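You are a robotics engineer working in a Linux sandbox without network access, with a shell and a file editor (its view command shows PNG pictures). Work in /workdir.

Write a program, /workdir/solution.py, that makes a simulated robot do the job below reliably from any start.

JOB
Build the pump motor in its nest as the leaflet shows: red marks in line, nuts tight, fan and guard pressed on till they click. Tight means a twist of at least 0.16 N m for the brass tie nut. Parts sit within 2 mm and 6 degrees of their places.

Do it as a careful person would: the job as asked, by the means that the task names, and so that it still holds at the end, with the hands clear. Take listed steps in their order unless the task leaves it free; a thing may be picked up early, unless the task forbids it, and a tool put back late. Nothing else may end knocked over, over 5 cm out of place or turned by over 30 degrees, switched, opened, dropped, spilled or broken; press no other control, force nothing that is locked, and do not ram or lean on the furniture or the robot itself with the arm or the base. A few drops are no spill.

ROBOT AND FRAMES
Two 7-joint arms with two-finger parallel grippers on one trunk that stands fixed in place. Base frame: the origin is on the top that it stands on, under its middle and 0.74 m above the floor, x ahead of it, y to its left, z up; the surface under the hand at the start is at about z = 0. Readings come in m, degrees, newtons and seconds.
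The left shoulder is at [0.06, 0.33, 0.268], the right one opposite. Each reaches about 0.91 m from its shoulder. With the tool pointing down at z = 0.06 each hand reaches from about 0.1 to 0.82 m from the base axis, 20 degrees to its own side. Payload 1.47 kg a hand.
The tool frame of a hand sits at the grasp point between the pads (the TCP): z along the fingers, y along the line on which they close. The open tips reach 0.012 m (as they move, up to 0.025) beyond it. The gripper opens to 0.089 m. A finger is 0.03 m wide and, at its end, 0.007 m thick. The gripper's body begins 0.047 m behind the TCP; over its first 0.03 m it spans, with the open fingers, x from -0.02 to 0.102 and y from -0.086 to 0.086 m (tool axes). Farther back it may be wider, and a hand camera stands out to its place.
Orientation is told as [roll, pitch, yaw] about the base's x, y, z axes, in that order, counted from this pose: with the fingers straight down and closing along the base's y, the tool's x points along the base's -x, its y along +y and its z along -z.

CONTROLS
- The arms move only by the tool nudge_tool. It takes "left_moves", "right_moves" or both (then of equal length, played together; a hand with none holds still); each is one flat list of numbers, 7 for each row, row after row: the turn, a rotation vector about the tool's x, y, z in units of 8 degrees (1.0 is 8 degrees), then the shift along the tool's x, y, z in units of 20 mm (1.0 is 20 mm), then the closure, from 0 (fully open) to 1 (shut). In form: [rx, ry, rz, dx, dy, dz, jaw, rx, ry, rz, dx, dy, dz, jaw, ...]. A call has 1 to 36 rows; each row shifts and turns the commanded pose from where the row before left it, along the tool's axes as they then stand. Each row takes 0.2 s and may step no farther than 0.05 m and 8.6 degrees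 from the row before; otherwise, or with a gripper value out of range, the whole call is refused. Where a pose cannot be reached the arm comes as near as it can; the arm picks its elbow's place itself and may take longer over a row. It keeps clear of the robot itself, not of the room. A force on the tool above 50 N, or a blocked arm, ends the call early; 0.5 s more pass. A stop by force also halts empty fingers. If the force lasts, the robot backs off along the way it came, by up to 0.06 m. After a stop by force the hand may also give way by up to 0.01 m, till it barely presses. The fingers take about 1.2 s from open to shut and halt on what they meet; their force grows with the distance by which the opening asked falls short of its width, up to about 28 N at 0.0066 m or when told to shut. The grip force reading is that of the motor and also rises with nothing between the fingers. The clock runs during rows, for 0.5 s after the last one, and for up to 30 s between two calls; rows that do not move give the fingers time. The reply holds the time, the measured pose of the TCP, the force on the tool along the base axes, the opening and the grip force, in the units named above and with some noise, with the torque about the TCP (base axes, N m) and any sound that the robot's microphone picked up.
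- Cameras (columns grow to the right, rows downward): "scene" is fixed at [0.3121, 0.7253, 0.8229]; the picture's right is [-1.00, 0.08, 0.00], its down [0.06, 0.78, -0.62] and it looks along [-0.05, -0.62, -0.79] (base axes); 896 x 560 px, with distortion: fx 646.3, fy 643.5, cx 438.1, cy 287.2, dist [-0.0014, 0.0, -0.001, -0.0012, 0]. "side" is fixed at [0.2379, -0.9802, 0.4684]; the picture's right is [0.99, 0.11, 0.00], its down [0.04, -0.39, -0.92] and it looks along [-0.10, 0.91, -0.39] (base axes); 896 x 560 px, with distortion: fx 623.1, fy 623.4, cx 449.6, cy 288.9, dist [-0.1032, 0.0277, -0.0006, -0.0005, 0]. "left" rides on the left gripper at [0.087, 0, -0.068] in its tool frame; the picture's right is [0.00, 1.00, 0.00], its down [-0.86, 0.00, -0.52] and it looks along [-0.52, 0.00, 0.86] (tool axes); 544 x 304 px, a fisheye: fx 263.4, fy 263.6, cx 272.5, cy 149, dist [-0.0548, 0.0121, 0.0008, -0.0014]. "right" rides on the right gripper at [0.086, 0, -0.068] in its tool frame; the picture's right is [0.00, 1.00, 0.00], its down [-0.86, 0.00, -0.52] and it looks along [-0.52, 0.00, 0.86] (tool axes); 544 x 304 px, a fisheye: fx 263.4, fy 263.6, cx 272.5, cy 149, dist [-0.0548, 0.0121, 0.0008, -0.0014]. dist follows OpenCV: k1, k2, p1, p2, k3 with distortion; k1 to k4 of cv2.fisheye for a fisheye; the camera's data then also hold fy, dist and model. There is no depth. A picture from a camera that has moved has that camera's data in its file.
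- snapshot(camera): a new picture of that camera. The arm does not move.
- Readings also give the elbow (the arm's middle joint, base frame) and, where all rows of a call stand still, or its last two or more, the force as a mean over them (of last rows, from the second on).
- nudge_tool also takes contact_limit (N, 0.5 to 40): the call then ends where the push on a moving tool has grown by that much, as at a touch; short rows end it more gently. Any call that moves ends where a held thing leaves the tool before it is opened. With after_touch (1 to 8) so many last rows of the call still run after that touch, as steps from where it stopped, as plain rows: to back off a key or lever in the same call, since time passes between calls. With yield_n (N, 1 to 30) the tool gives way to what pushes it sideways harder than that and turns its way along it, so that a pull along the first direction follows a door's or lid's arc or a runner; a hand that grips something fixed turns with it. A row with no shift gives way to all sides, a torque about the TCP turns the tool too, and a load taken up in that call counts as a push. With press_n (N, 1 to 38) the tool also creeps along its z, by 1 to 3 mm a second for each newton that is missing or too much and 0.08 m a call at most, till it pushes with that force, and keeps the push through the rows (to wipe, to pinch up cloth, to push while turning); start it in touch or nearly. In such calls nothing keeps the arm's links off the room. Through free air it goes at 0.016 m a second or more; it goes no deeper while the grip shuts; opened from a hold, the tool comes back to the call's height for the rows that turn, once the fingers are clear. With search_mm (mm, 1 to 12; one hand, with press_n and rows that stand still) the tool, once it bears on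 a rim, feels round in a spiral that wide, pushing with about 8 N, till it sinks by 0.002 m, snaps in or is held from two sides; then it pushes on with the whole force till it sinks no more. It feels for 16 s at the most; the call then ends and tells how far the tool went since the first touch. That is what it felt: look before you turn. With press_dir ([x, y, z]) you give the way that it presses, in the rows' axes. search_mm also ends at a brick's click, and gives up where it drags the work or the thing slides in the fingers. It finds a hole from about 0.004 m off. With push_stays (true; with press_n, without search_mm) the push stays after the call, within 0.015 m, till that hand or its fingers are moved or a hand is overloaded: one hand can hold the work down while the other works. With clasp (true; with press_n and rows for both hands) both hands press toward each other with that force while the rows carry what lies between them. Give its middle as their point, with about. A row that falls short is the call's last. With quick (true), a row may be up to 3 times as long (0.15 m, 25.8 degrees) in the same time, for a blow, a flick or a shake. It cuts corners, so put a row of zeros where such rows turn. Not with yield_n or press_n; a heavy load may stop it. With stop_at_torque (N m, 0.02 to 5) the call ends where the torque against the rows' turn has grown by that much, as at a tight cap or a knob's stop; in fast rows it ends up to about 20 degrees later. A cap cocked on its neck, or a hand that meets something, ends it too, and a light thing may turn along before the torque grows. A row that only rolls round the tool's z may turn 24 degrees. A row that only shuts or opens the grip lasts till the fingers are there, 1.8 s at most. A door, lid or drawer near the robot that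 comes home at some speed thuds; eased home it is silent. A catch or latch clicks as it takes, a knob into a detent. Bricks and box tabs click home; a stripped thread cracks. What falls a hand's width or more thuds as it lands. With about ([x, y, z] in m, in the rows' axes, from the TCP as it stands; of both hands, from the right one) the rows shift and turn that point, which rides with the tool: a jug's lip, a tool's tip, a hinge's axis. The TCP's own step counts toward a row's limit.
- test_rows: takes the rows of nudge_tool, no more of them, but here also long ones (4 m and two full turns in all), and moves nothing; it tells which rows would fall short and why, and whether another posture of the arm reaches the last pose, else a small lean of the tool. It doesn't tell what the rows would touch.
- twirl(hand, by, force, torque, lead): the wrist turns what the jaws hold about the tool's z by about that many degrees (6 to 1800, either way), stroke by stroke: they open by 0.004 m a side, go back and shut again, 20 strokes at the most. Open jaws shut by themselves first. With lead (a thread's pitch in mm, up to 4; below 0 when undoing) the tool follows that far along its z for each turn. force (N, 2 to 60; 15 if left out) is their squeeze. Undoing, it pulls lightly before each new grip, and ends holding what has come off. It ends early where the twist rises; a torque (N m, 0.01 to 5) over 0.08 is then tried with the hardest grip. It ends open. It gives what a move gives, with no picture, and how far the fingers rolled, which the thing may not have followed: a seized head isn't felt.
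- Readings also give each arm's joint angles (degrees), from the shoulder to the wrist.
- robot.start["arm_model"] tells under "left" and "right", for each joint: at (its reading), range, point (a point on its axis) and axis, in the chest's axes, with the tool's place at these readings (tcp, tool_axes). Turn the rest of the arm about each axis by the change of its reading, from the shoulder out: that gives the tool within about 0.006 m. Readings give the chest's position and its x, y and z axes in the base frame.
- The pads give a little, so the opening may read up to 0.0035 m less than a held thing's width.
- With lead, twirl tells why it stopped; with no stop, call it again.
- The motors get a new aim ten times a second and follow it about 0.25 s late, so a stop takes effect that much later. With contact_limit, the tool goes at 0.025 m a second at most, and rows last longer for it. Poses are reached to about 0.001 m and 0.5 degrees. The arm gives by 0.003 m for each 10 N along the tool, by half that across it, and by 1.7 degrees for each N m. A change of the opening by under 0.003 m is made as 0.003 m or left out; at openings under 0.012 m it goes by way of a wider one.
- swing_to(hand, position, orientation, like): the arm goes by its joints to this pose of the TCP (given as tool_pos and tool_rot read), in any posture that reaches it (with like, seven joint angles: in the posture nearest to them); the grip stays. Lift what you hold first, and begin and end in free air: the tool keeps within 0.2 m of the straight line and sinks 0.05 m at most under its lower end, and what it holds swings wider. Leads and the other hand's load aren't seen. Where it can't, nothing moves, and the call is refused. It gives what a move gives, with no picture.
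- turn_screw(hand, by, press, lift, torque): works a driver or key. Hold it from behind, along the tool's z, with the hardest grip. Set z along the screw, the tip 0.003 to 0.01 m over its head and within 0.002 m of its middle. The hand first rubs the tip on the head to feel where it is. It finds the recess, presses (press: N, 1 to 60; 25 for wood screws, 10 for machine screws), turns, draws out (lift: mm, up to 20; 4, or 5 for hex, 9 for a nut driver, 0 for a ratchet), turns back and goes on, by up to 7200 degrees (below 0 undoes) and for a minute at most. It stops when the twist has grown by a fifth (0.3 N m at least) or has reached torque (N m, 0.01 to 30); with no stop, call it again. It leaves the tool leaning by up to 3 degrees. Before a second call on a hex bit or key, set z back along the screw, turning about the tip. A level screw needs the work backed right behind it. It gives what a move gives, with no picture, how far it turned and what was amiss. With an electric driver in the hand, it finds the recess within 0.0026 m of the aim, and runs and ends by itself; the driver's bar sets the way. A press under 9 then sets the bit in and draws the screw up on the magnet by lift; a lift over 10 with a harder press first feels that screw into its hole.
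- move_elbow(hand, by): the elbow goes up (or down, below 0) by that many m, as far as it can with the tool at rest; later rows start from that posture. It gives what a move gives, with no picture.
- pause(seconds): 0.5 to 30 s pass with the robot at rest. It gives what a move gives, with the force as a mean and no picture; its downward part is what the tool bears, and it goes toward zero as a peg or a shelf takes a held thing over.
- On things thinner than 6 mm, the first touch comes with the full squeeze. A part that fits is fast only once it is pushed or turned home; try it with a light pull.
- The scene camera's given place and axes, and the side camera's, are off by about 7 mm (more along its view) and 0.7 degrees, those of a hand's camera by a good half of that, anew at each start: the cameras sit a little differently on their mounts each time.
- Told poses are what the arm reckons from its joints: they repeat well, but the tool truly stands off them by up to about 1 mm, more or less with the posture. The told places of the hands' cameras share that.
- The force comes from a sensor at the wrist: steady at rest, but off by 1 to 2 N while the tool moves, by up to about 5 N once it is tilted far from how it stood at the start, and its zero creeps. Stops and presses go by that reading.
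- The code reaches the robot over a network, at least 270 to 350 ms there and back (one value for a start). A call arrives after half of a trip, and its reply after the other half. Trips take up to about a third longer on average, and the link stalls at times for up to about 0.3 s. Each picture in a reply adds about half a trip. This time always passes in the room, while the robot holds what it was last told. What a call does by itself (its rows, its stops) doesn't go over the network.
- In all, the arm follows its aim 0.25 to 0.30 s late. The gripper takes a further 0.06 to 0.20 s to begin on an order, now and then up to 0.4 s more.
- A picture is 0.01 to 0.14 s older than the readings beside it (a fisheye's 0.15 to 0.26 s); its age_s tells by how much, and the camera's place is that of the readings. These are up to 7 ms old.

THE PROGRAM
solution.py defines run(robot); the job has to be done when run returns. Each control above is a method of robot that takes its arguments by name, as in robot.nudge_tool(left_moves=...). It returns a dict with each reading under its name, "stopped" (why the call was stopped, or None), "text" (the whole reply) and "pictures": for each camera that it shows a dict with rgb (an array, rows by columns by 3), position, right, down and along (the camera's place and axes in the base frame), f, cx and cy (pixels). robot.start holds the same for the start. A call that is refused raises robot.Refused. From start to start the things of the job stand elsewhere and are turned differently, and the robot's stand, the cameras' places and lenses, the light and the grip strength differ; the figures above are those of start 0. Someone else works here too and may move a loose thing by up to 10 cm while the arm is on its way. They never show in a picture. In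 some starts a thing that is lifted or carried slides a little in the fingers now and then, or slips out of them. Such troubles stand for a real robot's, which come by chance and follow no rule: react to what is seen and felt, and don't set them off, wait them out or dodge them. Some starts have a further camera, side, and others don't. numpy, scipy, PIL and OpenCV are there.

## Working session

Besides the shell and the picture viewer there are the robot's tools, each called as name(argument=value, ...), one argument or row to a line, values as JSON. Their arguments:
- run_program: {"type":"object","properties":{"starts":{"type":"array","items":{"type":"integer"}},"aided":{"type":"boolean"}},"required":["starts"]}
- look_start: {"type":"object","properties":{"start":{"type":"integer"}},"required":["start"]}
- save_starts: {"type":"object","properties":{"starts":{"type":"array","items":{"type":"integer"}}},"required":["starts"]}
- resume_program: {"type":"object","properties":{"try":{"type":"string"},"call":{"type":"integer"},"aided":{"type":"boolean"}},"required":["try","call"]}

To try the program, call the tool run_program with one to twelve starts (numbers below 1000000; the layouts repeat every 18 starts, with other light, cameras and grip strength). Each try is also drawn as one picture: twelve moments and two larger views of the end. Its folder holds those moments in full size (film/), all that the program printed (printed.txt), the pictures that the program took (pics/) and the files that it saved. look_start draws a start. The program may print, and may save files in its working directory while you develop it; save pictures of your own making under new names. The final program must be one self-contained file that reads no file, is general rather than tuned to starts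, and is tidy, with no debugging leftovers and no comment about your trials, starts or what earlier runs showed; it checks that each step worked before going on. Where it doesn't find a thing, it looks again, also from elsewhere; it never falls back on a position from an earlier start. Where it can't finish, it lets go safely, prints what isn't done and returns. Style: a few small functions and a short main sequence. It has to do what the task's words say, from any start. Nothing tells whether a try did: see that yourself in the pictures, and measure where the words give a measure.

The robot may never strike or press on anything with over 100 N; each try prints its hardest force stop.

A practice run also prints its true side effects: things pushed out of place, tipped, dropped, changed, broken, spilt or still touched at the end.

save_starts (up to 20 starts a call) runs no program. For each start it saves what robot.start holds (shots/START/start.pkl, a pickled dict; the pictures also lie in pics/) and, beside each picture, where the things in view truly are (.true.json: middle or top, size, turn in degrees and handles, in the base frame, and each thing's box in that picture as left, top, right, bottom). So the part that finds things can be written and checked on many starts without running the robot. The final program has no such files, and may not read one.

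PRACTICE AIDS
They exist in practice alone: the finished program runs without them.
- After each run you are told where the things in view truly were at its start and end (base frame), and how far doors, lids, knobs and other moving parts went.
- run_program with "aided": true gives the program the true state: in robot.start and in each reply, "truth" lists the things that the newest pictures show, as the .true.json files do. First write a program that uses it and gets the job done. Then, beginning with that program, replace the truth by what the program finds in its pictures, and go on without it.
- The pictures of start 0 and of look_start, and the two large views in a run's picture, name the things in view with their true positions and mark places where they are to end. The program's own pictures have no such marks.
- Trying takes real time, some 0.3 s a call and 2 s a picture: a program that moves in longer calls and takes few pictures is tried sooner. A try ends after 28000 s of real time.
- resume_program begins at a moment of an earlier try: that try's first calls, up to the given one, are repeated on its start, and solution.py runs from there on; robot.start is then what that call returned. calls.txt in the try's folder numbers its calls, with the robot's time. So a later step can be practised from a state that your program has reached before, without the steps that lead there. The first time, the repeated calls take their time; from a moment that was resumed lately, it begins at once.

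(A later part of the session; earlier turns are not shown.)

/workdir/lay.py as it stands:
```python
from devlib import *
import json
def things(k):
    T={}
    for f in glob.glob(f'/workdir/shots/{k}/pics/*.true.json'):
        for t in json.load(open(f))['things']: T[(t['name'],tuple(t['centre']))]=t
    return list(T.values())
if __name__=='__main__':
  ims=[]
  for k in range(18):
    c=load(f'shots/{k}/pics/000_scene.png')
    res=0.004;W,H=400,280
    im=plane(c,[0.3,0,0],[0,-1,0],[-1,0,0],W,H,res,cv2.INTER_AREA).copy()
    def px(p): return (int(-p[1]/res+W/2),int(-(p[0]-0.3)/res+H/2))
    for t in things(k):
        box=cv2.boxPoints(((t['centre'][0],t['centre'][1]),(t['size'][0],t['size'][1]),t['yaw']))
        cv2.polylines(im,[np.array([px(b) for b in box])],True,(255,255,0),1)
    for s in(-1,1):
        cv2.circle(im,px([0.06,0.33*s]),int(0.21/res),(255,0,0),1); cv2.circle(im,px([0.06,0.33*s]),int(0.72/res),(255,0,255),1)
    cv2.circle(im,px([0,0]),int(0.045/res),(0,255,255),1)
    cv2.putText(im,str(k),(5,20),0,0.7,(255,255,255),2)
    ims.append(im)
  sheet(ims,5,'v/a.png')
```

```bash
cd /workdir && cat src/p5_* src/p4_*
```

```text
# ---------------------------------------------------------------- the work cell

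# Obstacles are upright cylinders: x, y, radius, bottom, top.
MAST = np.array([(0, 0, 0.049, 0, 0.085)]
                + [(x, 0, 0.031, 0.083, 0.112) for x in np.linspace(-0.085, 0.05, 6)]
                + [(0.01 - 0.18 * z, 0, 0.025, z - 0.03, z + 0.03) for z in np.arange(0.14, 0.8, 0.06)])
ARM_FOOT = np.array([(0, 0, 0.065, 0, 0.015), (0, 0, 0.05, 0, 0.2), (0, 0, 0.07, 0.2, 0.33), (-0.06, 0, 0.025, 0, 0.07)])
FOOT_CORES = np.array([(0.016, 0, 0, 0.06, 0.06), (-0.025, 0, 0, 0.06, 0.06)])
UPPER_ARM = np.array([(0, 0, 0.1, 0.2, 0.55)])
LEAFLET = np.array([0.193, 0.42, 0.265])
WALL_BEHIND_NEST = 0.46
LEAST_ROOM = 0.012
JOINT_SWEEP = np.radians([0.5, 0.5, 0.3, 0.4, 0.25, 0.3, 0.1])
CHART_STEP = 5 * MM
CHART = grid([0.25, 0, 0], 0.85, CHART_STEP)


def distance_to(balls, cylinders):
    """The room that is left between each ball and its nearest cylinder."""
    aside = np.hypot(balls[:, :1] - cylinders[:, 0], balls[:, 1:2] - cylinders[:, 1]) - cylinders[:, 2]
    above = np.maximum(balls[:, 2:3] - cylinders[:, 4], cylinders[:, 3] - balls[:, 2:3])
    room = np.where((aside > 0) & (above > 0), np.hypot(aside, above), np.maximum(aside, above))
    return room.min(1) - balls[:, 3]


def around(balls):
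    """Cylinders round balls."""
    x, y, z, radius = balls.T
    return np.column_stack([x, y, radius, z - radius, z + radius])


def visible(points, eye, cylinders):
    """Which of some points no cylinder hides from an eye."""
    rays = points + np.linspace(0.01, 0.8, 40)[:, None, None] * (eye - points)
    room = distance_to(np.c_[rays.reshape(-1, 3), np.zeros(rays.size // 3)], cylinders)
    return room.reshape(len(rays), -1).min(0) > 0.5 * MM


class Cell:
    """The robot and what it knows of the bench."""

    def __init__(self, robot):
        self.robot, self.reading = robot, robot.start
        self.arms = [Arm(self, name) for name in ("left", "right")]
        self.nest = self.leaflet = self.motor = None
        self.things = []        # the loose parts whose places are known
        self.lost = []          # where parts were last that have to be looked for
        self.built = []         # the parts that are home
        self.spoilt = []        # arms and tool poses with which a grasp failed
        self.blanks = []        # places where the fingers shut on nothing
        self.refused = []       # arms and places that they couldn't swing to
        self.doubts = 0         # how often the part in question didn't show where it was thought to be
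        self.clicks = 0
        self.shown = None       # the latest view of the motor past an empty hand
        self.covered = np.ones(CHART.shape[:2], np.float32)     # 0 where the bench was seen bare

    def call(self, control, **arguments):
        self.reading = getattr(self.robot, control)(**arguments)
        self.clicks += "snap" in self.reading["text"].partition("heard")[2]
        for arm in self.arms:
            arm.check_hold()
        return self.reading

    def other(self, arm):
        return self.arms[arm is self.arms[0]]

    @property
    def ceiling(self):
        """The height that clears every loose part, wherever it stands."""
        return max(step.kind.height for step in STEPS[min(len(self.built), len(STEPS) - 1):]) + 6 * MM

    def lose(self, thing):
        self.things.remove(thing)
        self.lost.append(thing)

    def step_of(self, kind):
        return next(step for step in STEPS[len(self.built):] if step.kind is kind)

    def obstacles(self, things=(), arm=None):
        """Cylinders for the robot's stand and some things. A swinging arm keeps off its own foot, and well off the other."""
        feet = [ARM_FOOT + [*each.shoulder[:2], (0.015 if each is arm else 0.04) * bool(arm), 0, 0] for each in self.arms]
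        return np.concatenate([MAST] + feet + [thing.cylinders for thing in things])

    def shunned(self, arm):
        """Cylinders for what the robot keeps an arm clear of even in slow moves."""
        return np.concatenate([MAST, np.concatenate([ARM_FOOT, UPPER_ARM]) + [*self.other(arm).shoulder[:2], 0, 0, 0]])

    def others(self, thing=None):
        return [each for each in self.things + self.built if each is not thing]

    def screen(self, view, sought=None):
        """Leaves the robot, the leaflet and the known parts out of a view, but not a sought part before them."""
        deep, wide, high = LEAFLET
        face = [(deep * (up - 1) / 2, aside * wide, up * high)
                for up in np.linspace(0.06, 0.94, 12) for aside in np.linspace(-0.465, 0.465, 16)]
        links = [arm.balls(arm.joints)[1][:8 - 2 * (arm is view.arm)] * [1, 1, 1, 0.85] for arm in self.arms]
        balls = np.concatenate([np.column_stack([carry(self.leaflet, face), np.full(len(face), 0.016)]), *links])
        solids, whole = self.obstacles(self.others(sought)), view.usable.copy()
        view.hide(np.concatenate([around(balls), solids]))
        self.chart(copy.copy(view))
        shown = sought.balls[visible(sought.balls[:, :3], view.eye, solids), :3] if sought else []
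        if len(shown):
            halo = (shown[:, None] + 2 * MM * CIRCLE).reshape(-1, 3)
            view.usable = np.maximum(view.usable, whole * cv2.fillConvexPoly(0 * whole, view.silhouette(halo), 1))
        return view

    def chart(self, view):
        """Notes where a view shows bare bench. The bench under a part that lies plainly on it counts as bare."""
        view.usable = view.usable.copy()
        for thing in self.others() + [arm.load for arm in self.arms if arm.held]:
            view.hide(thing.cylinders, 6 * MM)
        near = norm(CHART[..., :2] - view.eye[:2], axis=-1) < 0.65 * view.eye[2]
        bare, seen = view.bare(CHART[near])
        covered, points = np.where(seen, ~bare, self.covered[near]), np.c_[CHART[near], 0 * seen]
        for thing in self.things:
            covered *= not thing.plain or distance_to(points, thing.cylinders * [1, 1, 1, 0, 1]) > 4 * MM
        self.covered[near] = covered

    def crowding(self, balls):
        """The share of the low ones among these balls that come down on something else than bare bench."""
        low = balls[balls[:, 2] - balls[:, 3] < 0.03]
        rims = low[:, None, :2] + (low[:, None, 3:] + 2 * MM) * [(1, 0), (-1, 0), (0, 1), (0, -1)]
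        return float(np.mean(sample(self.covered, (rims - CHART[0, 0, :2])[..., ::-1] / CHART_STEP))) if len(low) else 0.0

    def room_at_wall(self, balls):
        """The room that is left to the wall and to the leaflet before it."""
        x, y, z = carry(inv(self.leaflet), balls[:, :3]).T
        deep, wide, high = LEAFLET
        slope = (z * deep - (x + deep / 2) * high) / np.hypot(deep, high)
        leaflet = np.max([slope, np.abs(y) - wide / 2, z - high, np.abs(x) - deep / 2], 0) - 0.012
        wall = WALL_BEHIND_NEST - carry(inv(self.nest), balls[:, :3])[:, 0]
        return float(np.min(np.minimum(wall, leaflet) - balls[:, 3]))

    def room(self, arm, joints, obstacles, floor, shape=None):
        """The least room that an arm has in a posture."""
        hand, links = arm.balls(joints, shape)
        outer = np.concatenate([hand, links[-3:]])
        return min(distance_to(outer, obstacles).min(), self.room_at_wall(np.concatenate([hand, links])),
                   np.min(outer[:, 2] - outer[:, 3]) - floor)

    def posture(self, arm, pose, obstacles, floor, margin, shape=None, **options):
        """A posture for a pose with so much room all round, or None."""
        if distance_to(moved_balls(pose, arm.shape if shape is None else shape), obstacles).min() < margin:
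            return None
        joints = arm.posture(pose, **options)
        return joints if joints is not None and self.room(arm, joints, obstacles, floor, shape) >= margin else None

    def elbow_free(self, arm):
        """Whether an arm's elbow has room all round; in slow moves the robot may swing it aside."""
        return self.room_at_wall(np.array([[*arm.shoulder, 0.36]])) > 0

    def reaches(self, arm, pose, shape):
        """Whether an arm can creep to a pose."""
        swivels = (0, 25, -25, 50, -50, 75, -75) if self.elbow_free(arm) else (0,)
        return self.posture(arm, pose, self.shunned(arm), -5 * MM, 0, shape, swivels=swivels, leaning=-110) is not None

    def room_at_feet(self, balls):
        """The room that is left to the zones round the arms' feet that the robot doesn't let a finger into."""
        return min(distance_to(balls, FOOT_CORES + [*arm.shoulder[:2], 0, 0, 0]).min() for arm in self.arms) - 0.073

    def refuses(self, arm, pose):
        return any(by is arm and norm(pose[:3, 3] - place) < 0.03 for by, place in self.refused)

    def aloft(self, arm, pose, shape=None):
        """A posture for a pose in free air, or None."""
        if self.refuses(arm, pose):
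            return None
        return self.posture(arm, pose, self.obstacles(self.built, arm), self.ceiling, LEAST_ROOM, shape)

    def gateway(self, arm, pose, shape):
        """A pose that an arm can swing to, level with a given one and near it, and its posture; or None."""
        post = min(self.obstacles(), key=lambda cylinder: apart(cylinder, pose[:3, 3]) - cylinder[2])
        for aside, askew in [(0, 0), *itertools.product((0.04, 0.08, 0.12), (0, 40, -40))]:
            gate = shifted(pose, aside * direction(bearing(pose[:2, 3] - post[:2]) + askew))
            joints = self.aloft(arm, gate, shape)
            if joints is not None:
                return gate, joints
        return None

    def route(self, arm, pose, joints):
        """Postures that lead an arm to a pose by free ways: straight, over the top, or round about."""
        other, floor = self.other(arm), self.ceiling
        obstacles = np.concatenate([self.obstacles(self.built, arm), other.cylinders(other.joints)])
        ends = [(end, self.room(arm, end, obstacles, floor) - 0.004) for end in (arm.joints, joints)]

        def free(stops, margin):
            for a, b in itertools.pairwise(stops):
                for between in np.linspace(a, b, 3 + int(np.abs(b - a) @ JOINT_SWEEP / 0.025))[1:]:
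                    needed = min(margin, *(room + 0.04 * np.abs(between - end) @ JOINT_SWEEP for end, room in ends))
                    if self.room(arm, between, obstacles, floor) < needed:
                        return False
            return True

        for height in (0, 0.17, 0.22, 0.27, 0.33):
            stops = [arm.posture(shifted(end, (height - end[2, 3]) * UP))
                     for end in (arm.pose, pose) if end[2, 3] < height - 0.02]
            stops = [arm.joints] + [stop for stop in stops if stop is not None] + [joints]
            if not any(self.refuses(arm, arm.chain(stop)[0]) for stop in stops[1:-1]) and free(stops, 0.02):
                return stops
        trees, dice = ([[arm.joints]], [[joints]]), np.random.default_rng(0)
        for attempt in range(300):
            toward = (arm.joints[0] + dice.uniform() * (joints[0] - arm.joints[0])) * np.sign(arm.axes[0, 2])
            toward += dice.normal(0, 10 + attempt / 10)
            height = dice.uniform(0.17, min(0.24 + attempt / 200, 0.5))
            place = arm.shoulder * [1, 1, 0] + dice.uniform(0.14, 0.45) * direction(toward) + height * UP
            between = tool_pose(place, toward + dice.uniform(-160, 160))
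            stop = None if self.refuses(arm, between) else arm.posture(between)
            margin = 0.02 if attempt < 60 else LEAST_ROOM
            if stop is None or self.room(arm, stop, obstacles, floor) < margin:
                continue
            joined = []
            for tree in trees:
                nearest = sorted(tree, key=lambda way: np.abs(way[-1] - stop).sum() + 40 * len(way))[:2]
                way = next((way for way in nearest if free([way[-1], stop], margin)), None)
                if way is not None:
                    tree.append(way + [stop])
                    joined.append(way)
            if len(joined) == 2:
                return joined[0] + [stop] + joined[1][::-1]
        return None

    def travel(self, arm, pose, joints):
        """Swings an arm to a pose. Tells whether it got there."""
        stops = self.route(arm, pose, joints)
        for a, b in itertools.pairwise(stops or []):
            for stop in np.linspace(a, b, 2 + int(abs(b[0] - a[0]) / 80))[1:]:
                goal = pose if np.allclose(stop, joints) else arm.chain(stop)[0]
                try:
                    if arm.held and self.elbow_free(arm) and not arm.glide(stop) or arm.swing(goal, stop)["stopped"]:
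                        return False
                except self.robot.Refused:
                    self.refused.append((arm, goal[:3, 3]))
                    return False
        return stops is not None and arm.off(pose) < 5 * MM

    def parkings(self, arm):
        """Poses and postures out of the way, as far to the arm's own side as the wall allows."""
        inward = bearing(self.nest[:3, 3] - arm.shoulder)
        for toward, radius in itertools.product((95, 70, 45, 20, 0, -20, -40), (0.42, 0.3)):
            sweep = [arm.shoulder + radius * direction(on) for on in np.linspace(inward, arm.side * toward, 8)]
            if self.room_at_wall(np.array([(x, y, 0.4, 0.09) for x, y, _ in sweep])) < 0:
                continue
            for twist in (0, 90, -90):
                pose = tool_pose(sweep[-1] * [1, 1, 0] + 0.38 * UP, arm.side * toward + twist)
                joints = self.posture(arm, pose, self.obstacles((), arm), self.ceiling, 0.03)
                if joints is not None:
                    yield pose, joints
                    break

    def make_way(self, arm, joints):
        """Parks the other arm. Tells whether it is clear of this one's next posture."""
        other = self.other(arm)

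        def apart_at(posture):
            return distance_to(np.concatenate(arm.balls(joints)), other.cylinders(posture)).min() > 0.02

        if not (other.parked and apart_at(other.joints)):
            spots = itertools.islice((spot for spot in self.parkings(other) if apart_at(spot[1])), 3)
            other.parked = any(self.travel(other, *spot) for spot in spots)
        return apart_at(other.joints)

    def look_at(self, target, higher=0.0, places=None, arms=None, headings=range(0, 360, 30)):
        """A screened view of a point from as straight above as can be, or None.

        Places for the camera are: how far aside, toward where, and how much higher still."""
        if places is None:
            places = [(0, 0, 0), (0, 0, 0.04), (0, 0, 0.1), *itertools.product((0.05, 0.1, 0.16), range(0, 360, 45), (0, 0.06))]
        options, failures = [], 0
        for arm, heading, (aside, toward, still_higher) in itertools.product(arms or self.arms, headings, places):
            eye = np.r_[target[:2], self.ceiling + 0.135 + higher + still_higher] + aside * direction(toward)
            pitch = 20 + 50 * higher + np.degrees(np.arctan2((target - eye) @ direction(heading), eye[2] - target[2]))
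            roll = abs(wrap(heading - bearing(target - arm.shoulder)))
            cost = 10 * aside + 8 * still_higher + 0.3 * arm.parked + roll / 500 + abs(apart(target, arm.shoulder) - 0.38) / 2
            options.append((cost, arm, eye, tool_pose([0, 0, 0], heading, pitch)))
        for _, arm, eye, pose in sorted(options, key=lambda option: option[0]):
            pose, sight = shifted(pose, eye - carry(pose, CAMERA)), np.linspace(eye, target, 24)
            sight = np.column_stack([sight, np.full(len(sight), 0.012)])[sight[:, 2] > target[2] + 0.04]
            joints = self.aloft(arm, pose) if distance_to(sight, self.obstacles(self.built)).min() > 0 else None
            if joints is None:
                continue
            if self.make_way(arm, joints) and self.travel(arm, pose, joints):
                return self.screen(arm.look())
            failures += 1
            if failures == 8:
                break
        return None

# ---------------------------------------------------------------- hand and arm

WIDEST = 0.089
CALL_SIZE = 36 * 7      # the most numbers that the rows of one call may have
CAMERA = np.array([0.087, 0.0, -0.068])
TOLD_ZERO = np.diag([-1.0, 1.0, -1.0])


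def tip_reach(gap):
    """How far the fingertips stand beyond the TCP at an opening; they swing on 57 mm links."""
    return 0.0253 - 0.057 + np.sqrt(0.057 ** 2 - (gap / 2 - 0.0085) ** 2)


def finger_boxes(gap):
    """The corners of boxes round the pads and the links behind them, in the tool frame."""
    tip, half = tip_reach(gap), gap / 2
    boxes = [((-15.5, 15.5), (0, 7.5), (-40, 0.5)), ((-10, 10), (0, 14), (-45, -9)), ((-10, 10), (0, 45), (-70, -42))]
    return [np.array([(x * MM, side * (half + y * MM), tip + z * MM) for x, y, z in itertools.product(*box)])
            for side in (1, -1) for box in boxes]


@functools.cache
def hand_balls(gap):
    """Balls (x, y, z, radius) that fill out the hand, in the tool frame."""
    finger = [(x, 3.5, z, 4) for x in (-11.5, -4, 4, 11.5) for z in (-4, -14, -28)]
    finger += [(0, 7, -16, 7), (0, 7, -30, 9), (0, 18, -48, 12), (0, 36, -66, 13)]
    body = [(0, y, -70, 26) for y in (-27, 0, 27)] + [(0, y, -120, 37) for y in (-18, 18)]
    body += [(0, 0, -170, 42), (0, 0, -230, 48), (58, 0, -102, 12), (89, 0, -81, 20), (-48, 0, -91, 17), (-48, 0, -110, 17)]
    finger = np.array(finger) * MM + [0, gap / 2, tip_reach(gap), 0]
    return np.concatenate([finger, finger * [1, -1, 1, 1], np.array(body) * MM])


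def hand_shape(gap, load=None):
    return np.concatenate([hand_balls(round(gap, 3)), load.balls]) if load else hand_balls(round(gap, 3))


def moved_balls(pose, balls):
    return np.column_stack([carry(pose, balls[:, :3]), balls[:, 3]])


class Arm:
    """One arm: its readings, its kinematics and its plain moves."""

    def __init__(self, cell, name):
        self.cell, self.name = cell, name
        start = cell.robot.start
        model = start["arm_model"][name]
        chest = frame(start["chest position"], np.array(start["chest axes"]).T)
        self.at, self.limits = np.array(model["at"]), np.array(model["range"])
        self.points, self.axes = carry(chest, model["point"]), np.array(model["axis"]) @ chest[:3, :3].T
        self.tool = chest @ frame(model["tcp"], np.array(model["tool_axes"]).T)
        self.shoulder = self.points[0]
        self.side = np.sign(self.shoulder[1])
        self.asked_gap = WIDEST
        self.mount = inv(self.pose) @ told_place(start["pictures"][name])
        self.held, self.way = None, []      # the part in the tool's frame; the points that lead back up to free air
        self.source = None                  # the way by which the held part was taken
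        self.parked = self.gripping = False

    def read(self, what):
        return self.cell.reading[f"{self.name}_{what}"]

    @property
    def pose(self):
        turned = Rotation.from_euler("xyz", self.read("tool_rot"), degrees=True)
        return frame(self.read("tool_pos"), turned.as_matrix() @ TOLD_ZERO)

    @property
    def joints(self):
        return np.array(self.read("joint angles"))

    @property
    def gap(self):
        return self.read("finger_gap")

    @property
    def load(self):
        """The held part where it is now."""
        return Thing(self.held.kind, self.pose @ self.held.pose)

    @property
    def shape(self):
        return hand_shape(self.asked_gap, self.held)

    def off(self, pose):
        return norm(self.pose[:3, 3] - pose[:3, 3])

    def chain(self, joints):
        """The tool's pose, and each joint's point and axis, at these joint angles."""
        moved, points, axes = np.eye(4), [], []
        for point, axis, change in zip(self.points, self.axes, joints - self.at):
            points.append(carry(moved, point))
            axes.append(moved[:3, :3] @ axis)
            turned = turn(axis, change)
            moved = moved @ frame(point - turned @ point, turned)
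        return moved @ self.tool, np.array(points), np.array(axes)

    def solve(self, pose, joints):
        """Joint angles for a pose, from a first guess whose third joint stays; or None."""
        free = [0, 1, 3, 4, 5, 6]
        for _ in range(20):
            tool, points, axes = self.chain(joints)
            miss = np.r_[pose[:3, 3] - tool[:3, 3], 0.3 * cv2.Rodrigues(pose[:3, :3] @ tool[:3, :3].T)[0][:, 0]]
            if norm(miss) < 0.3 * MM:
                return wrap(joints - self.limits.mean(1)) + self.limits.mean(1)
            slopes = np.c_[np.cross(axes, tool[:3, 3] - points), 0.3 * axes][free]
            step = np.degrees(np.linalg.solve(slopes @ slopes.T + 1e-5 * np.eye(6), slopes @ miss))
            joints[free] += step * min(1.0, 25 / np.abs(step).max())
        return None

    def posture(self, pose, swivels=(0, 25, -25), leaning=-68):
        """Joint angles for a pose, well within their ranges and with the upper arm leaning back no more than so; or None."""
        if norm(carry(pose, [0, 0, -0.247]) - self.shoulder) > 0.71:
            return None
        toward, sense = bearing(pose[:3, 3] - self.shoulder), np.sign(self.axes[0, 2])
        roll = sense * wrap(toward - yaw_of(pose))
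        for swivel in swivels:
            joints = self.solve(pose, np.array([sense * toward - swivel, 0, swivel, 120, 0, 60, roll]))
            if joints is not None:
                spare = np.minimum(joints - self.limits[:, 0], self.limits[:, 1] - joints)
                if np.all(spare > [5, 5, 5, 0.5 if swivel else 2, 75, 5, 10]) and joints[1] > leaning and joints[3] > 42:
                    return joints
        return None

    def balls(self, joints, shape=None):
        """Balls that fill out the hand with its load, and balls for the sides of the elbow and for the links."""
        tool, points, axes = self.chain(joints)
        shoulder, elbow, wrist = points[1], points[3], points[5]
        links = [(*(elbow + side * 0.075 * axes[3]), 0.065) for side in (1, -1)]
        links += [(*(a + t * (b - a)), 0.065) for a, b in ((shoulder, elbow), (elbow, wrist)) for t in (0.33, 0.66, 1)]
        return moved_balls(tool, self.shape if shape is None else shape), np.array(links)

    def cylinders(self, joints):
        """Cylinders for the room that this arm claims from the other."""
        balls = np.concatenate(self.balls(joints))
        return around(balls[balls[:, 3] > 0.005] + [0, 0, 0, 0.04])

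    def swing(self, pose, joints):
        told = Rotation.from_matrix(pose[:3, :3] @ TOLD_ZERO).as_euler("xyz", degrees=True)
        self.parked = False
        return self.cell.call("swing_to", hand=self.name, position=pose[:3, 3].tolist(),
                              orientation=told.tolist(), like=joints.tolist())

    def rows(self, start, pose, step, most_turn=8):
        """Rows for a straight move."""
        shift = pose[:3, 3] - start[:3, 3]
        spin = np.degrees(cv2.Rodrigues(start[:3, :3].T @ pose[:3, :3])[0][:, 0])
        count = int(np.clip(np.ceil(norm(shift) / step), max(1, np.ceil(norm(spin) / most_turn)), 30))
        rows, axes = [], start[:3, :3]
        for _ in range(count):
            rows += [*(spin / count / 8), *(axes.T @ shift / count / 0.02), self.closure]
            axes = axes @ turn(spin / count, 1)
        return [float(value) for value in rows]

    @property
    def closure(self):
        return 1.0 if self.gripping else float(np.clip(1 - self.asked_gap / WIDEST, 0, 1))

    def still(self, count):
        return [0.0, 0.0, 0.0, 0.0, 0.0, 0.0, self.closure] * count

    def nudge(self, rows, **options):
        return self.cell.call("nudge_tool", **{f"{self.name}_moves": rows}, **options)

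    def move(self, pose, step=0.04, rest=0, **options):
        return self.nudge(self.rows(self.pose, pose, step) + self.still(rest), **options)

    def rise(self, height, step=0.04, **options):
        return self.move(shifted(self.pose, height * UP), step, **options)

    def rows_through(self, poses, *row):
        return [value for start, end in itertools.pairwise(poses) for value in self.rows(start, end, *row)]

    def sweep(self, joints, count):
        """Poses on the way of a swing to a posture."""
        return [self.chain(each)[0] for each in np.linspace(self.joints, joints, count)]

    def glide(self, joints):
        """Goes gently along the way of a swing, as it should with a part in hand. Tells whether nothing stopped it."""
        rows = self.rows_through(self.sweep(joints, 2 + int(np.abs(joints - self.joints).max() / 6)), 0.018)
        return not any(self.nudge(rows[first:first + CALL_SIZE])["stopped"] for first in range(0, len(rows), CALL_SIZE))

    def can_follow(self, poses, *row):
        rows = self.rows_through([self.pose, *poses], *row)
        return "fall short" not in self.cell.robot.test_rows(**{f"{self.name}_moves": rows})["text"]

    def may_follow(self, joints, poses):
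        """False where it can be told from here that the arm couldn't follow some poses from a posture."""
        sweep = self.sweep(joints, 10)[1:]
        return self.can_follow(sweep + poses, 1, 90) or not self.can_follow(sweep, 1, 90)

    def descend(self, poses):
        """Follows poses down from free air, and keeps the way back."""
        for pose in poses:
            self.way.insert(0, self.pose[:3, 3])
            stopped = self.off(pose) > 2 * MM and self.move(pose, 5 * MM, contact_limit=10)["stopped"]
            if stopped or self.off(pose) > 5 * MM:
                raise Mishap(f"the {self.name} hand was held up on its way down")

    def withdraw(self, but=0):
        """Goes back up to free air the way it came, but for its last so many legs."""
        while len(self.way) > but:
            pose = frame(self.way[0], self.pose[:3, :3])
            for _ in range(2):
                if self.off(pose) < 2 * MM or not self.move(pose, 0.015)["stopped"]:
                    break
            self.way.pop(0)

    def open_to(self, gap):
        self.asked_gap, self.gripping, self.held = min(gap, WIDEST), False, None
        return self.nudge(self.still(1))

    def grip(self):
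        self.gripping = True
        self.nudge(self.still(2))
        self.asked_gap = self.gap

    def check_hold(self):
        """Notices when the held part has slipped out."""
        if self.held and self.gap < self.asked_gap - 4 * MM:
            load, held, self.held = self.load, self.held, None
            self.nudge(self.still(6))
            self.asked_gap = self.gap
            if self.gap < 3 * MM or self.way:
                self.cell.lost.append(load)
                self.open_to(load.kind.width * MM + 0.006)
                raise Mishap(f"the {load.kind.name} slipped out of the fingers")
            self.held = held

    def look(self):
        """A picture from the hand's camera, once the arm has come to rest."""
        self.nudge(self.still(1))
        picture = self.cell.robot.snapshot(camera=self.name)["pictures"][self.name]
        return View(picture, self)
```

View /workdir/runs/035_start181/film.png

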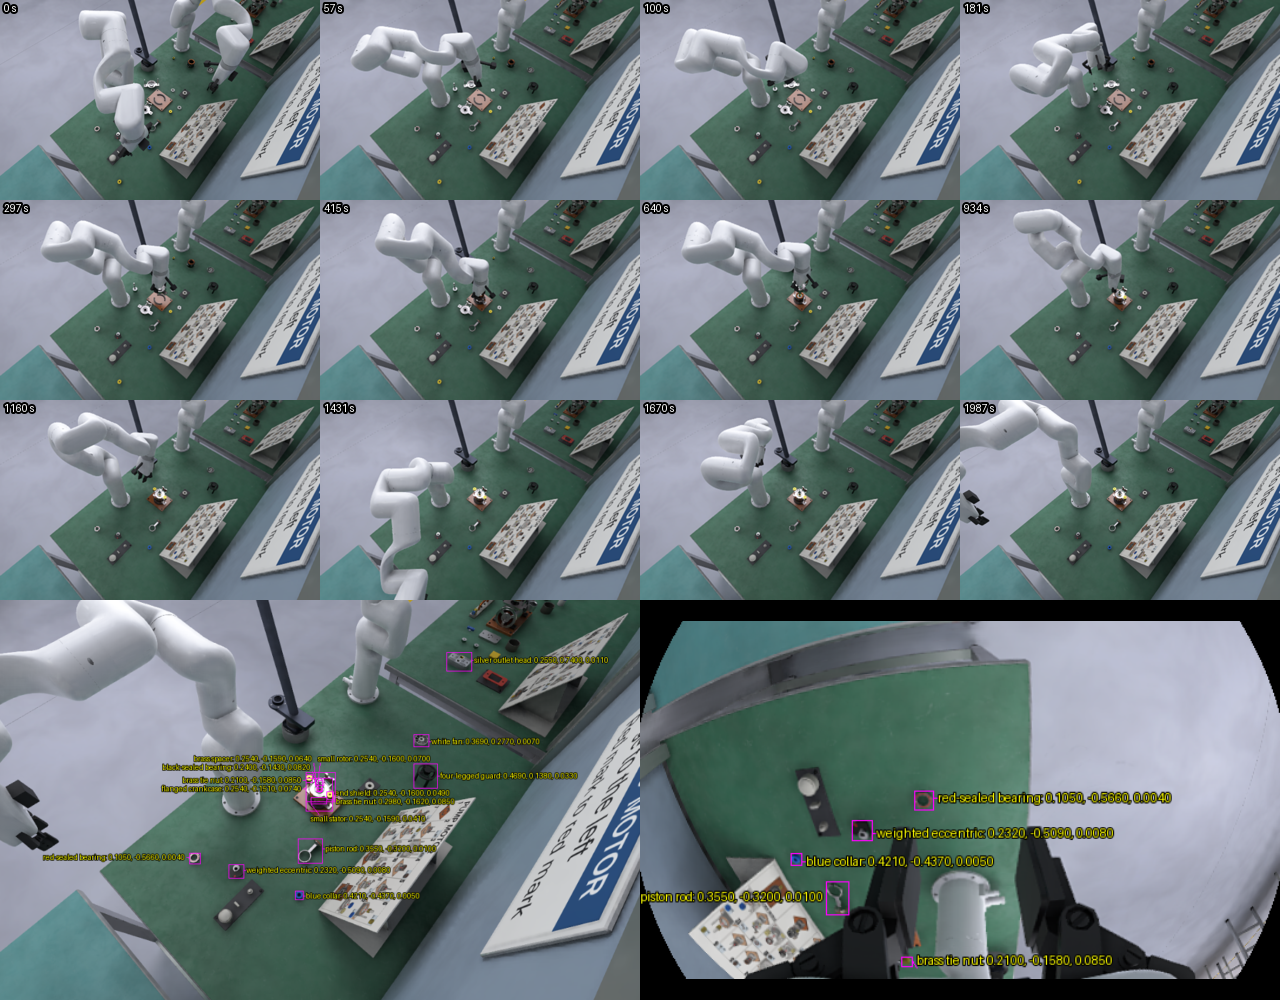

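```bash
cd /workdir && cat src/p3_* | head -230; head -5 runs/035_start181/calls.txt | cut -c1-250; ls runs/035_start181/pics | tail -3; cat ds.py
```

```text
# ---------------------------------------------------------------- the parts and their places

ANY_WAY = tuple(range(0, 360, 15))
ACROSS_STUDS = (90, 270)


def tube(colour, radii, heights, at=(0, 0)):
    return *at, *radii, *heights, colour


@dataclass(eq=False)
class Kind:
    """A kind of part, in mm, in a frame at its foot: x toward the red marks, y along the studs."""
    name: str
    tubes: list             # upright tubes that fill it out: x, y, inner and outer radius, bottom, top, colour
    outline: np.ndarray     # its sharp edges as seen from above
    width: float            # between the pads
    tips: float             # the height of the fingertips on it
    band: tuple             # the heights between which the pads can hold it
    ledge: float = -99      # the top of a wider portion that the fingers have to stay above
    middle: float = 0       # x of the point between the pads
    headings: tuple = ANY_WAY
    period: int = 0         # the turn after which it looks the same; 0 if it is round
    reversible: bool = False
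    hole: int = SHADOW      # the colour that shows through it
    rest: np.ndarray = field(default_factory=frame)     # how it lies on the bench
    underside: np.ndarray = None                        # its edges from below, if it looks much the same from there

    @property
    def height(self):
        return max(each[5] for each in self.tubes) * MM

    @property
    def radius(self):
        return max(np.hypot(x, y) + outer for x, y, _, outer, *_ in self.tubes) * MM

    def skin(self):
        """Points on the outside of its tubes, at most about 8 mm apart."""
        return MM * np.array([np.array([x, y, z]) + outer * direction(degrees)
                              for x, y, _, outer, bottom, top, _ in self.tubes
                              for z in np.linspace(bottom, top, 2 + int((top - bottom) / 12))
                              for degrees in np.arange(0, 360, 90 if outer < 6 else 30 if outer < 18 else 15)])

    def tipped(self, tilt):
        """The ways in which it may lie on the bench with its axis at a tilt."""
        turns = [turn([0, 1, 0], tilt) @ turn(UP, spin) for spin in range(0, self.period if tilt < 180 else 0, 90) or [0]]
        return [frame(-np.min(self.skin @ axes[2]) * UP, axes) for axes in turns]

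    @property
    def standing(self):
        """Its usual way of lying, and ways of leaning on something."""
        return [self.rest] + self.tipped(30)

    @property
    def any_way(self):
        return self.standing + self.tipped(90) + ([] if self.reversible else self.tipped(180))


def rims(z, *radii):
    return np.concatenate([rim(radius, z) for radius in radii])


def ring(name, radii, colours, height, tips, hole=SHADOW):
    tubes = [tube(colour, pair, (0, height)) for colour, pair in zip(colours, itertools.pairwise(radii))]
    return Kind(name, tubes, rims(height, *radii), 2 * radii[-1], tips, (0, height), reversible=True, hole=hole)


SHIELD = Kind(
    "end shield",
    [tube(METAL, (0, 31), (0, 22))] + [tube(METAL, (0, radius), (0, top), (0, side * y)) for side in (1, -1)
                                       for radius, top, y in ((11, 10, 33), (11.5, 10, 42), (3, 77, 44))],
    np.concatenate([rims(22, 31, 28.8), rim(24.9, 18), rims(16, 16, 14), rim(6.8, 6),
                    mirrored(edge((11, 34), (11, 50), 10), edge((8, 53), (3, 53), 10), signs=ALL_ROUND)]),
    width=62, tips=11, band=(4, 22), headings=ACROSS_STUDS, period=180)
BEARING = ring("black-sealed bearing", (5, 7.6, 10.4, 12.7), (METAL, BLACK, METAL), 8, tips=2.8)
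STATOR = Kind(
    "stator", [tube(BLACK, (17, 28), (8, 38.2)), tube(COPPER, (19.3, 24), (0, 46.5))],
    np.concatenate([rim(27.9, 38.2), rims(47, 19.3, 22.1)]), width=56, tips=20, band=(8, 38), reversible=True)
ROTOR = Kind(
    "rotor", [tube(METAL, (0, 15.2), (13, 39)), tube(METAL, (0, 5), (0, 105))], np.concatenate([rim(15.15, 39), rim(4.7, 105)]),
    width=10, tips=83, band=(45, 105), ledge=44)
SPACER = ring("brass spacer", (5.2, 7.85), (BRASS,), 15, tips=8)
CRANKCASE = Kind(
    "crankcase",
    [tube(METAL, (9, 31), (0, 28))]
    + [tube(METAL, radii, heights, (x, side * y)) for side in (1, -1) for radii, heights, x, y in (
        ((0, 10), (16, 28), 0, 32), ((3.1, 10.5), (16, 28), 0, 43.5),
        ((0, 2), (17, 25), -33, 17.3), ((0, 2), (17, 25), -40, 17.3),
        ((0, 3), (17, 45), -46.4, 16.5), ((0, 3), (17, 45), -46.4, 11), ((0, 3), (17, 38), -46.4, 3.5))],
    np.concatenate([rims(28, 28.7, 16, 14), rim(9, 21), mirrored(
        rim(31.1, 28, span=(0, 65)), rim(31.1, 28, span=(112, 140)), rim(3.1, 28, middle=(0, 44)),
        edge((10, 33), (10, 50), 28), edge((7, 53), (-7, 53), 28), edge((-10, 50), (-10, 33), 28),
        edge((-30, 15.5), (-42, 15.5), 25), edge((-28, 19), (-42, 19), 25), edge((-48.8, 0), (-48.8, 7), 38),
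        edge((-43.6, 0), (-43.6, 7), 38), edge((-49, 18), (-49, 9), 45), edge((-43.8, 9), (-43.8, 18), 45),
        edge((-44, 19.2), (-49, 19.2), 45))]),
    width=80, tips=17, band=(14, 28), middle=-9, headings=ACROSS_STUDS, period=360)
NUT = Kind(
    "brass tie nut", [tube(BRASS, (2.8, 10.3), (4, 14)), tube(BRASS, (3.6, 6.7), (0, 4))], rims(14, 10.3, 2.8),
    width=20.6, tips=4, band=(4, 14), underside=np.concatenate([rim(10.3, 4), rims(0, 6.7, 3.6)]))
ECCENTRIC = Kind(
    "eccentric",
    [tube(BLACK, (0, radius), (1, 8), (x, side * y)) for side in (1, -1)
     for radius, x, y in ((9, 9, 12), (9, 14, 5), (7, 1, 10))]
    + [tube(BLACK, (4.8, 13), (1, 8), (-1, 0)), tube(METAL, (6, 10), (8, 16), (-3, 0)), tube(METAL, (4.8, 7), (0, 16))]
    + [tube(RED, (0, 2.3), (1, 8.5), (x, 0)) for x in (18.5, 22)],
    np.concatenate([rim(10, 16, middle=(-3, 0)), rim(4.8, 16), mirrored(
        rim(24, 8, span=(0, 62)), edge((8.8, 21.4), (-6, 13), 8), *(edge((x, 2), (x + 5, 2), 8.3) for x in (17, 17.8, 18.6)))]),
    width=20, tips=9.5, band=(9, 16), ledge=8, middle=-3, period=360)
RED_BEARING = ring("red-sealed bearing", (9.9, 12, 14, 15.75), (METAL, RED, METAL), 8, tips=2.5, hole=SHADE)
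ROD = Kind(
    "piston rod",
    [tube(METAL, (16.7, 19.3), (0, 8))] + [tube(METAL, (0, 4.6), (1, 7), (x, 0)) for x in (-23, -30, -37, -44, -51)]
    + [tube(COPPER, (0, 2.7), (4 - half, 4 + half), (-57, y)) for y, half in ((-14, 9), (-7, 15), (0, 17), (7, 15), (14, 9))],
    np.concatenate([rim(19.2, 8, span=(-155, 155)), rim(16.7, 8), mirrored(
        edge((-22, 4.6), (-50, 4.6), 7), edge((-54.2, 0), (-54.2, 5), 20.7), edge((-59.6, 5), (-59.6, 0), 20.7))]),
    width=39, tips=2.6, band=(0, 8), middle=6, headings=(0, 180), period=360, reversible=True, hole=SHADE,
    rest=frame(3.3 * MM * UP, turn([0, 1, 0], 9.6)))
COLLAR = ring("blue collar", (5, 10.9), (BLUE,), 10, tips=2.5)
FAN = Kind(
    "fan", [tube(METAL, (4.75, 24.4), (0, 14))],
    rims(14, 24.4, 22.4, 10, 4.75), width=48.8, tips=4, band=(0, 14), reversible=True)
GUARD = Kind(
    "guard",
    [tube(BLACK, (25.2, 31.9), (51, 54.4)), tube(BLACK, (0, 11.9), (51, 66))]
    + [tube(BLACK, radii, (51, 52.8)) for radii in ((15.3, 17.3), (20.4, 22.3))]
    + [tube(BLACK, (0, 3), (0, 52), 30 * direction(degrees)[:2]) for degrees in range(45, 360, 90)],
    np.concatenate([rims(54.4, 31.9, 25.2), rim(11.9, 66),
                    mirrored(edge((10.5, 8.4), (18.5, 16.4), 53), edge((16.4, 18.5), (8.4, 10.5), 53), signs=ALL_ROUND)]),
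    width=24, tips=56, band=(55, 66), ledge=54.4, period=90, hole=SHADE)


@dataclass(eq=False, frozen=True)
class Thing:
    """A part and where it is."""
    kind: Kind
    pose: np.ndarray

    @property
    def position(self):
        return self.pose[:3, 3]

    @property
    def centre(self):
        return carry(self.pose, self.kind.height / 2 * UP)

    @property
    def flipped(self):
        return Thing(self.kind, self.pose @ frame((self.kind.skin[:, 2].min() + self.kind.height) * UP, turn([1, 0, 0], 180)))

    @property
    def outline(self):
        """Its edges as seen from above, or None if it lies on its side."""
        return self.kind.outline if self.aslant < 60 else self.kind.underside if self.aslant > 150 else None

    @property
    def levelled(self):
        return Thing(self.kind, upright(self.position * [1, 1, 0], yaw_of(self.pose)) @ self.kind.rest)

    @property
    def aslant(self):
        """By how many degrees it is off its usual way of lying."""
        return float(np.degrees(np.arccos(np.clip(self.pose[2, :3] @ self.kind.rest[2, :3], -1, 1))))

    @property
    def plain(self):
        """Whether it lies on the bare bench in its usual way."""
        return self.aslant < 3.5 and self.position[2] - self.kind.rest[2, 3] < 2 * MM

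    @property
    def possible(self):
        """Whether it stays above the bench."""
        return bool(self.balls[:, 2].min() > -5 * MM)

    def balls(self):
        return np.column_stack([carry(self.pose, self.kind.skin), np.full(len(self.kind.skin), 2 * MM)])

    def cylinders(self):
        """Upright cylinders round it: x, y, radius, bottom, top."""
        tilt, rows = np.radians(tilt_of(self.pose)), []
        for x, y, _, outer, bottom, top, _ in self.kind.tubes:
            count = 1 + int((top - bottom) * np.sin(tilt) / 8)
            length = (top - bottom) / count
            half = length / 2 * abs(np.cos(tilt)) + outer * np.sin(tilt)
            for z in bottom + length * (np.arange(count) + 0.5):
                at = carry(self.pose, np.array([x, y, z]) * MM) / MM
                rows.append((*at[:2], np.hypot(outer, length / 2 * np.sin(tilt)), at[2] - half, at[2] + half))
        return np.array(rows) * MM


@dataclass(eq=False)
class Step:
    """A step of the leaflet. Places are in mm, in the frame of the motor on the bench."""
    kind: Kind
    place: tuple            # of the part's foot when it is home
    entry: float            # the height of its foot where it first meets the motor
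    drop: float = 0         # how far short of home the fingers let it go
    headings: tuple = ANY_WAY

    @property
    def seat(self):
        return upright(np.array(self.place) * MM)


NUT_STEPS = [Step(NUT, (0, y, 78), 87, drop=4.6) for y in (44, -44)]
ECCENTRIC_STEP = Step(ECCENTRIC, (0, 0, 80), 122)
STEPS = [
    Step(SHIELD, (0, 0, 10), 18, headings=ACROSS_STUDS),
    Step(BEARING, (0, 0, 21), 26, drop=2.3, headings=ACROSS_STUDS),
    Step(STATOR, (0, 0, 18), 32, headings=ACROSS_STUDS),
    Step(ROTOR, (0, 0, 17), 54),
    Step(SPACER, (0, 0, 56), 122, drop=2),
    Step(CRANKCASE, (0, 0, 51), 72),
    *NUT_STEPS,
    Step(BEARING, (0, 0, 72), 122, drop=4.3),
    ECCENTRIC_STEP,
    Step(RED_BEARING, (-3, 0, 88), 96),
    Step(ROD, (-3, 0, 88), 97),
    Step(COLLAR, (0, 0, 96), 122),
    Step(FAN, (0, 0, 106), 122),
    Step(GUARD, (0, 0, 74), 82),
]
1 4.8 s swing_to
2 6.6 s swing_to
3 7.7 s nudge_tool
4 8.0 s snapshot
5 10.8 s swing_to
992_right.png
995_right.json
995_right.png
from prog import *
import pickle,glob
from types import SimpleNamespace
from devlib import sheet
from lay import things
np.set_printoptions(precision=4,suppress=True,linewidth=200)
def lv(f,fix=None):
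    d=pickle.load(open(f,'rb')); h=d['camera']; r=d['read']
    if h in('left','right'):
        tool=frame(r[h+'_tool_pos'],Rotation.from_euler('xyz',r[h+'_tool_rot'],degrees=True).as_matrix()@TOLD_ZERO)
        v=View(d['picture'],SimpleNamespace(mount=fix[h+'_mount'] if fix and h+'_mount' in fix else inv(tool)@told_place(d['picture'])@(np.eye(4) if fix is None else fix[h]),pose=tool,gap=r[h+'_finger_gap'],name=h))
    else: v=View(d['picture'])
    v.hand=h; v.tag=d['tag']; v.truth=d['truth']; v.file=f
    return v
def views(run,pat,fix=None): return [lv(f,fix) for f in sorted(glob.glob(f'/workdir/runs/{run}/my/*_{pat}.pkl'))]
def gam(im,g=0.7): return (255*(np.clip(im,0,255)/255)**g).astype(np.uint8)
def patch(v,P,half,n=240):
    a=np.array(P)-v.eye; a/=np.linalg.norm(a); r=v.pose[:3,0]-a*(a@v.pose[:3,0]); r/=np.linalg.norm(r); d=np.cross(a,r)
    s=np.linspace(-half,half,n); pts=np.array(P)+s[None,:,None]*r+s[:,None,None]*d
    return gam(sample(v.rgb,v.pixels(pts),cv2.INTER_CUBIC))
NAMES={'end shield':SHIELD,'black-sealed bearing':BEARING,'small stator':STATOR,'small rotor':ROTOR,'brass spacer':SPACER,'flanged crankcase':CRANKCASE,'weighted eccentric':ECCENTRIC,'red-sealed bearing':RED_BEARING,'piston rod':ROD,'blue collar':COLLAR,'brass tie nut':NUT,'white fan':FAN,'four-legged guard':GUARD}
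def true_pose(t):
    k=NAMES[t['name']]; P=upright([*t['centre'][:2],t['foot_top_z'][0]],t['yaw'])
    if k is ROD: return upright([*t['centre'][:2],0],t['yaw'])@frame([0.0195,0,0.0033],turn([0,1,0],9.6))
    P=P@upright([{CRANKCASE:.009,ECCENTRIC:-.004}.get(k,0),0,0])
    return P if k.period else upright(P[:3,3])
RUNS=['010_start%d'%k for k in (18,20,22,25,29,31,32,33,34)]
def cal(run): return pickle.load(open(f'/workdir/runs/{run}/cal.pkl','rb'))
def parts(k,N): return [t for t in things(k%18) if t['name'] in NAMES and apart(t['centre'],N[:3,3])<0.75]

def ck0(run,name):
    import wrap
    return wrap.U(open(f'/workdir/runs/{run}/my/ck_{name}.pkl','rb')).load()[1]
def mounts(run):
    c=ck(run,'stock'); return {a.name+'_mount':a.mount for a in c.arms}
def draw(v,things,S=3,half=0.06,n=360,centre=None):
    """a patch round the first thing with the things' outlines"""
    c=v.pixels(things[0].centre if centre is None else centre); r=half*v.picture['f']/norm(v.eye-things[0].centre); k=n/(2*r)
    M=np.array([[k,0,n/2-k*c[0]],[0,k,n/2-k*c[1]]]); im=gam(cv2.warpAffine(v.rgb,M,(n,n),flags=cv2.INTER_CUBIC))
    for t,col in zip(things,[(255,255,0),(255,0,255),(0,255,255)]):
        for p in v.pixels(carry(t.pose,t.kind.outline[:,:3])): cv2.circle(im,np.round(M@[*p,1]).astype(int),1,col,-1)
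    return im
def ck(run,name):
    c=ck0(run,name)
    for k,v in dict(refused=[],blanks=[],doubts=0,clicks=0,shown=None).items(): c.__dict__.setdefault(k,v)
    return c
```

```bash
cd /workdir && for s in 181 182 183 184 185 186 187 188 189 190 191 192; do echo "== $s: $(grep -c . runs/035_start$s/calls.txt) calls; $(grep slipped runs/035_start$s/printed.txt | sed 's/Trying again: the //; s/ slipped.*//' | tr '\n' ';')"; grep -v -E '(swing_to|nudge_tool|snapshot|test_rows|twirl)$' runs/035_start$s/calls.txt | head -8 | cut -c1-200; done; cat runs/035_start181/pics/995_right.json | head -c 900; ls runs/035_start181
```

```text
== 181: 1025 calls; black-sealed bearing;
== 182: 886 calls; black-sealed bearing;end shield;
== 183: 847 calls; 
== 184: 1660 calls; stator;brass tie nut;eccentric;red-sealed bearing;
== 185: 807 calls; 
== 186: 937 calls; brass spacer;brass tie nut;red-sealed bearing;
== 187: 978 calls; end shield;
== 188: 760 calls; 
== 189: 808 calls; black-sealed bearing;piston rod;
== 190: 565 calls; black-sealed bearing;rotor;brass tie nut;
== 191: 1013 calls; 
== 192: 841 calls; crankcase;
{"position": [-0.1154, -0.3667, 0.2068], "right": [-0.8671, -0.498, -0.0034], "down": [-0.4895, 0.8509, 0.191], "along": [-0.0922, 0.1673, -0.9816], "f": 263.4, "cx": 272.5, "cy": 149.0, "fy": 263.6, "dist": [-0.0548, 0.0121, 0.0008, -0.0014], "model": "fisheye", "age_s": 0.228}calls.txt
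film
film.png
pics
printed.txt
solution.py
```

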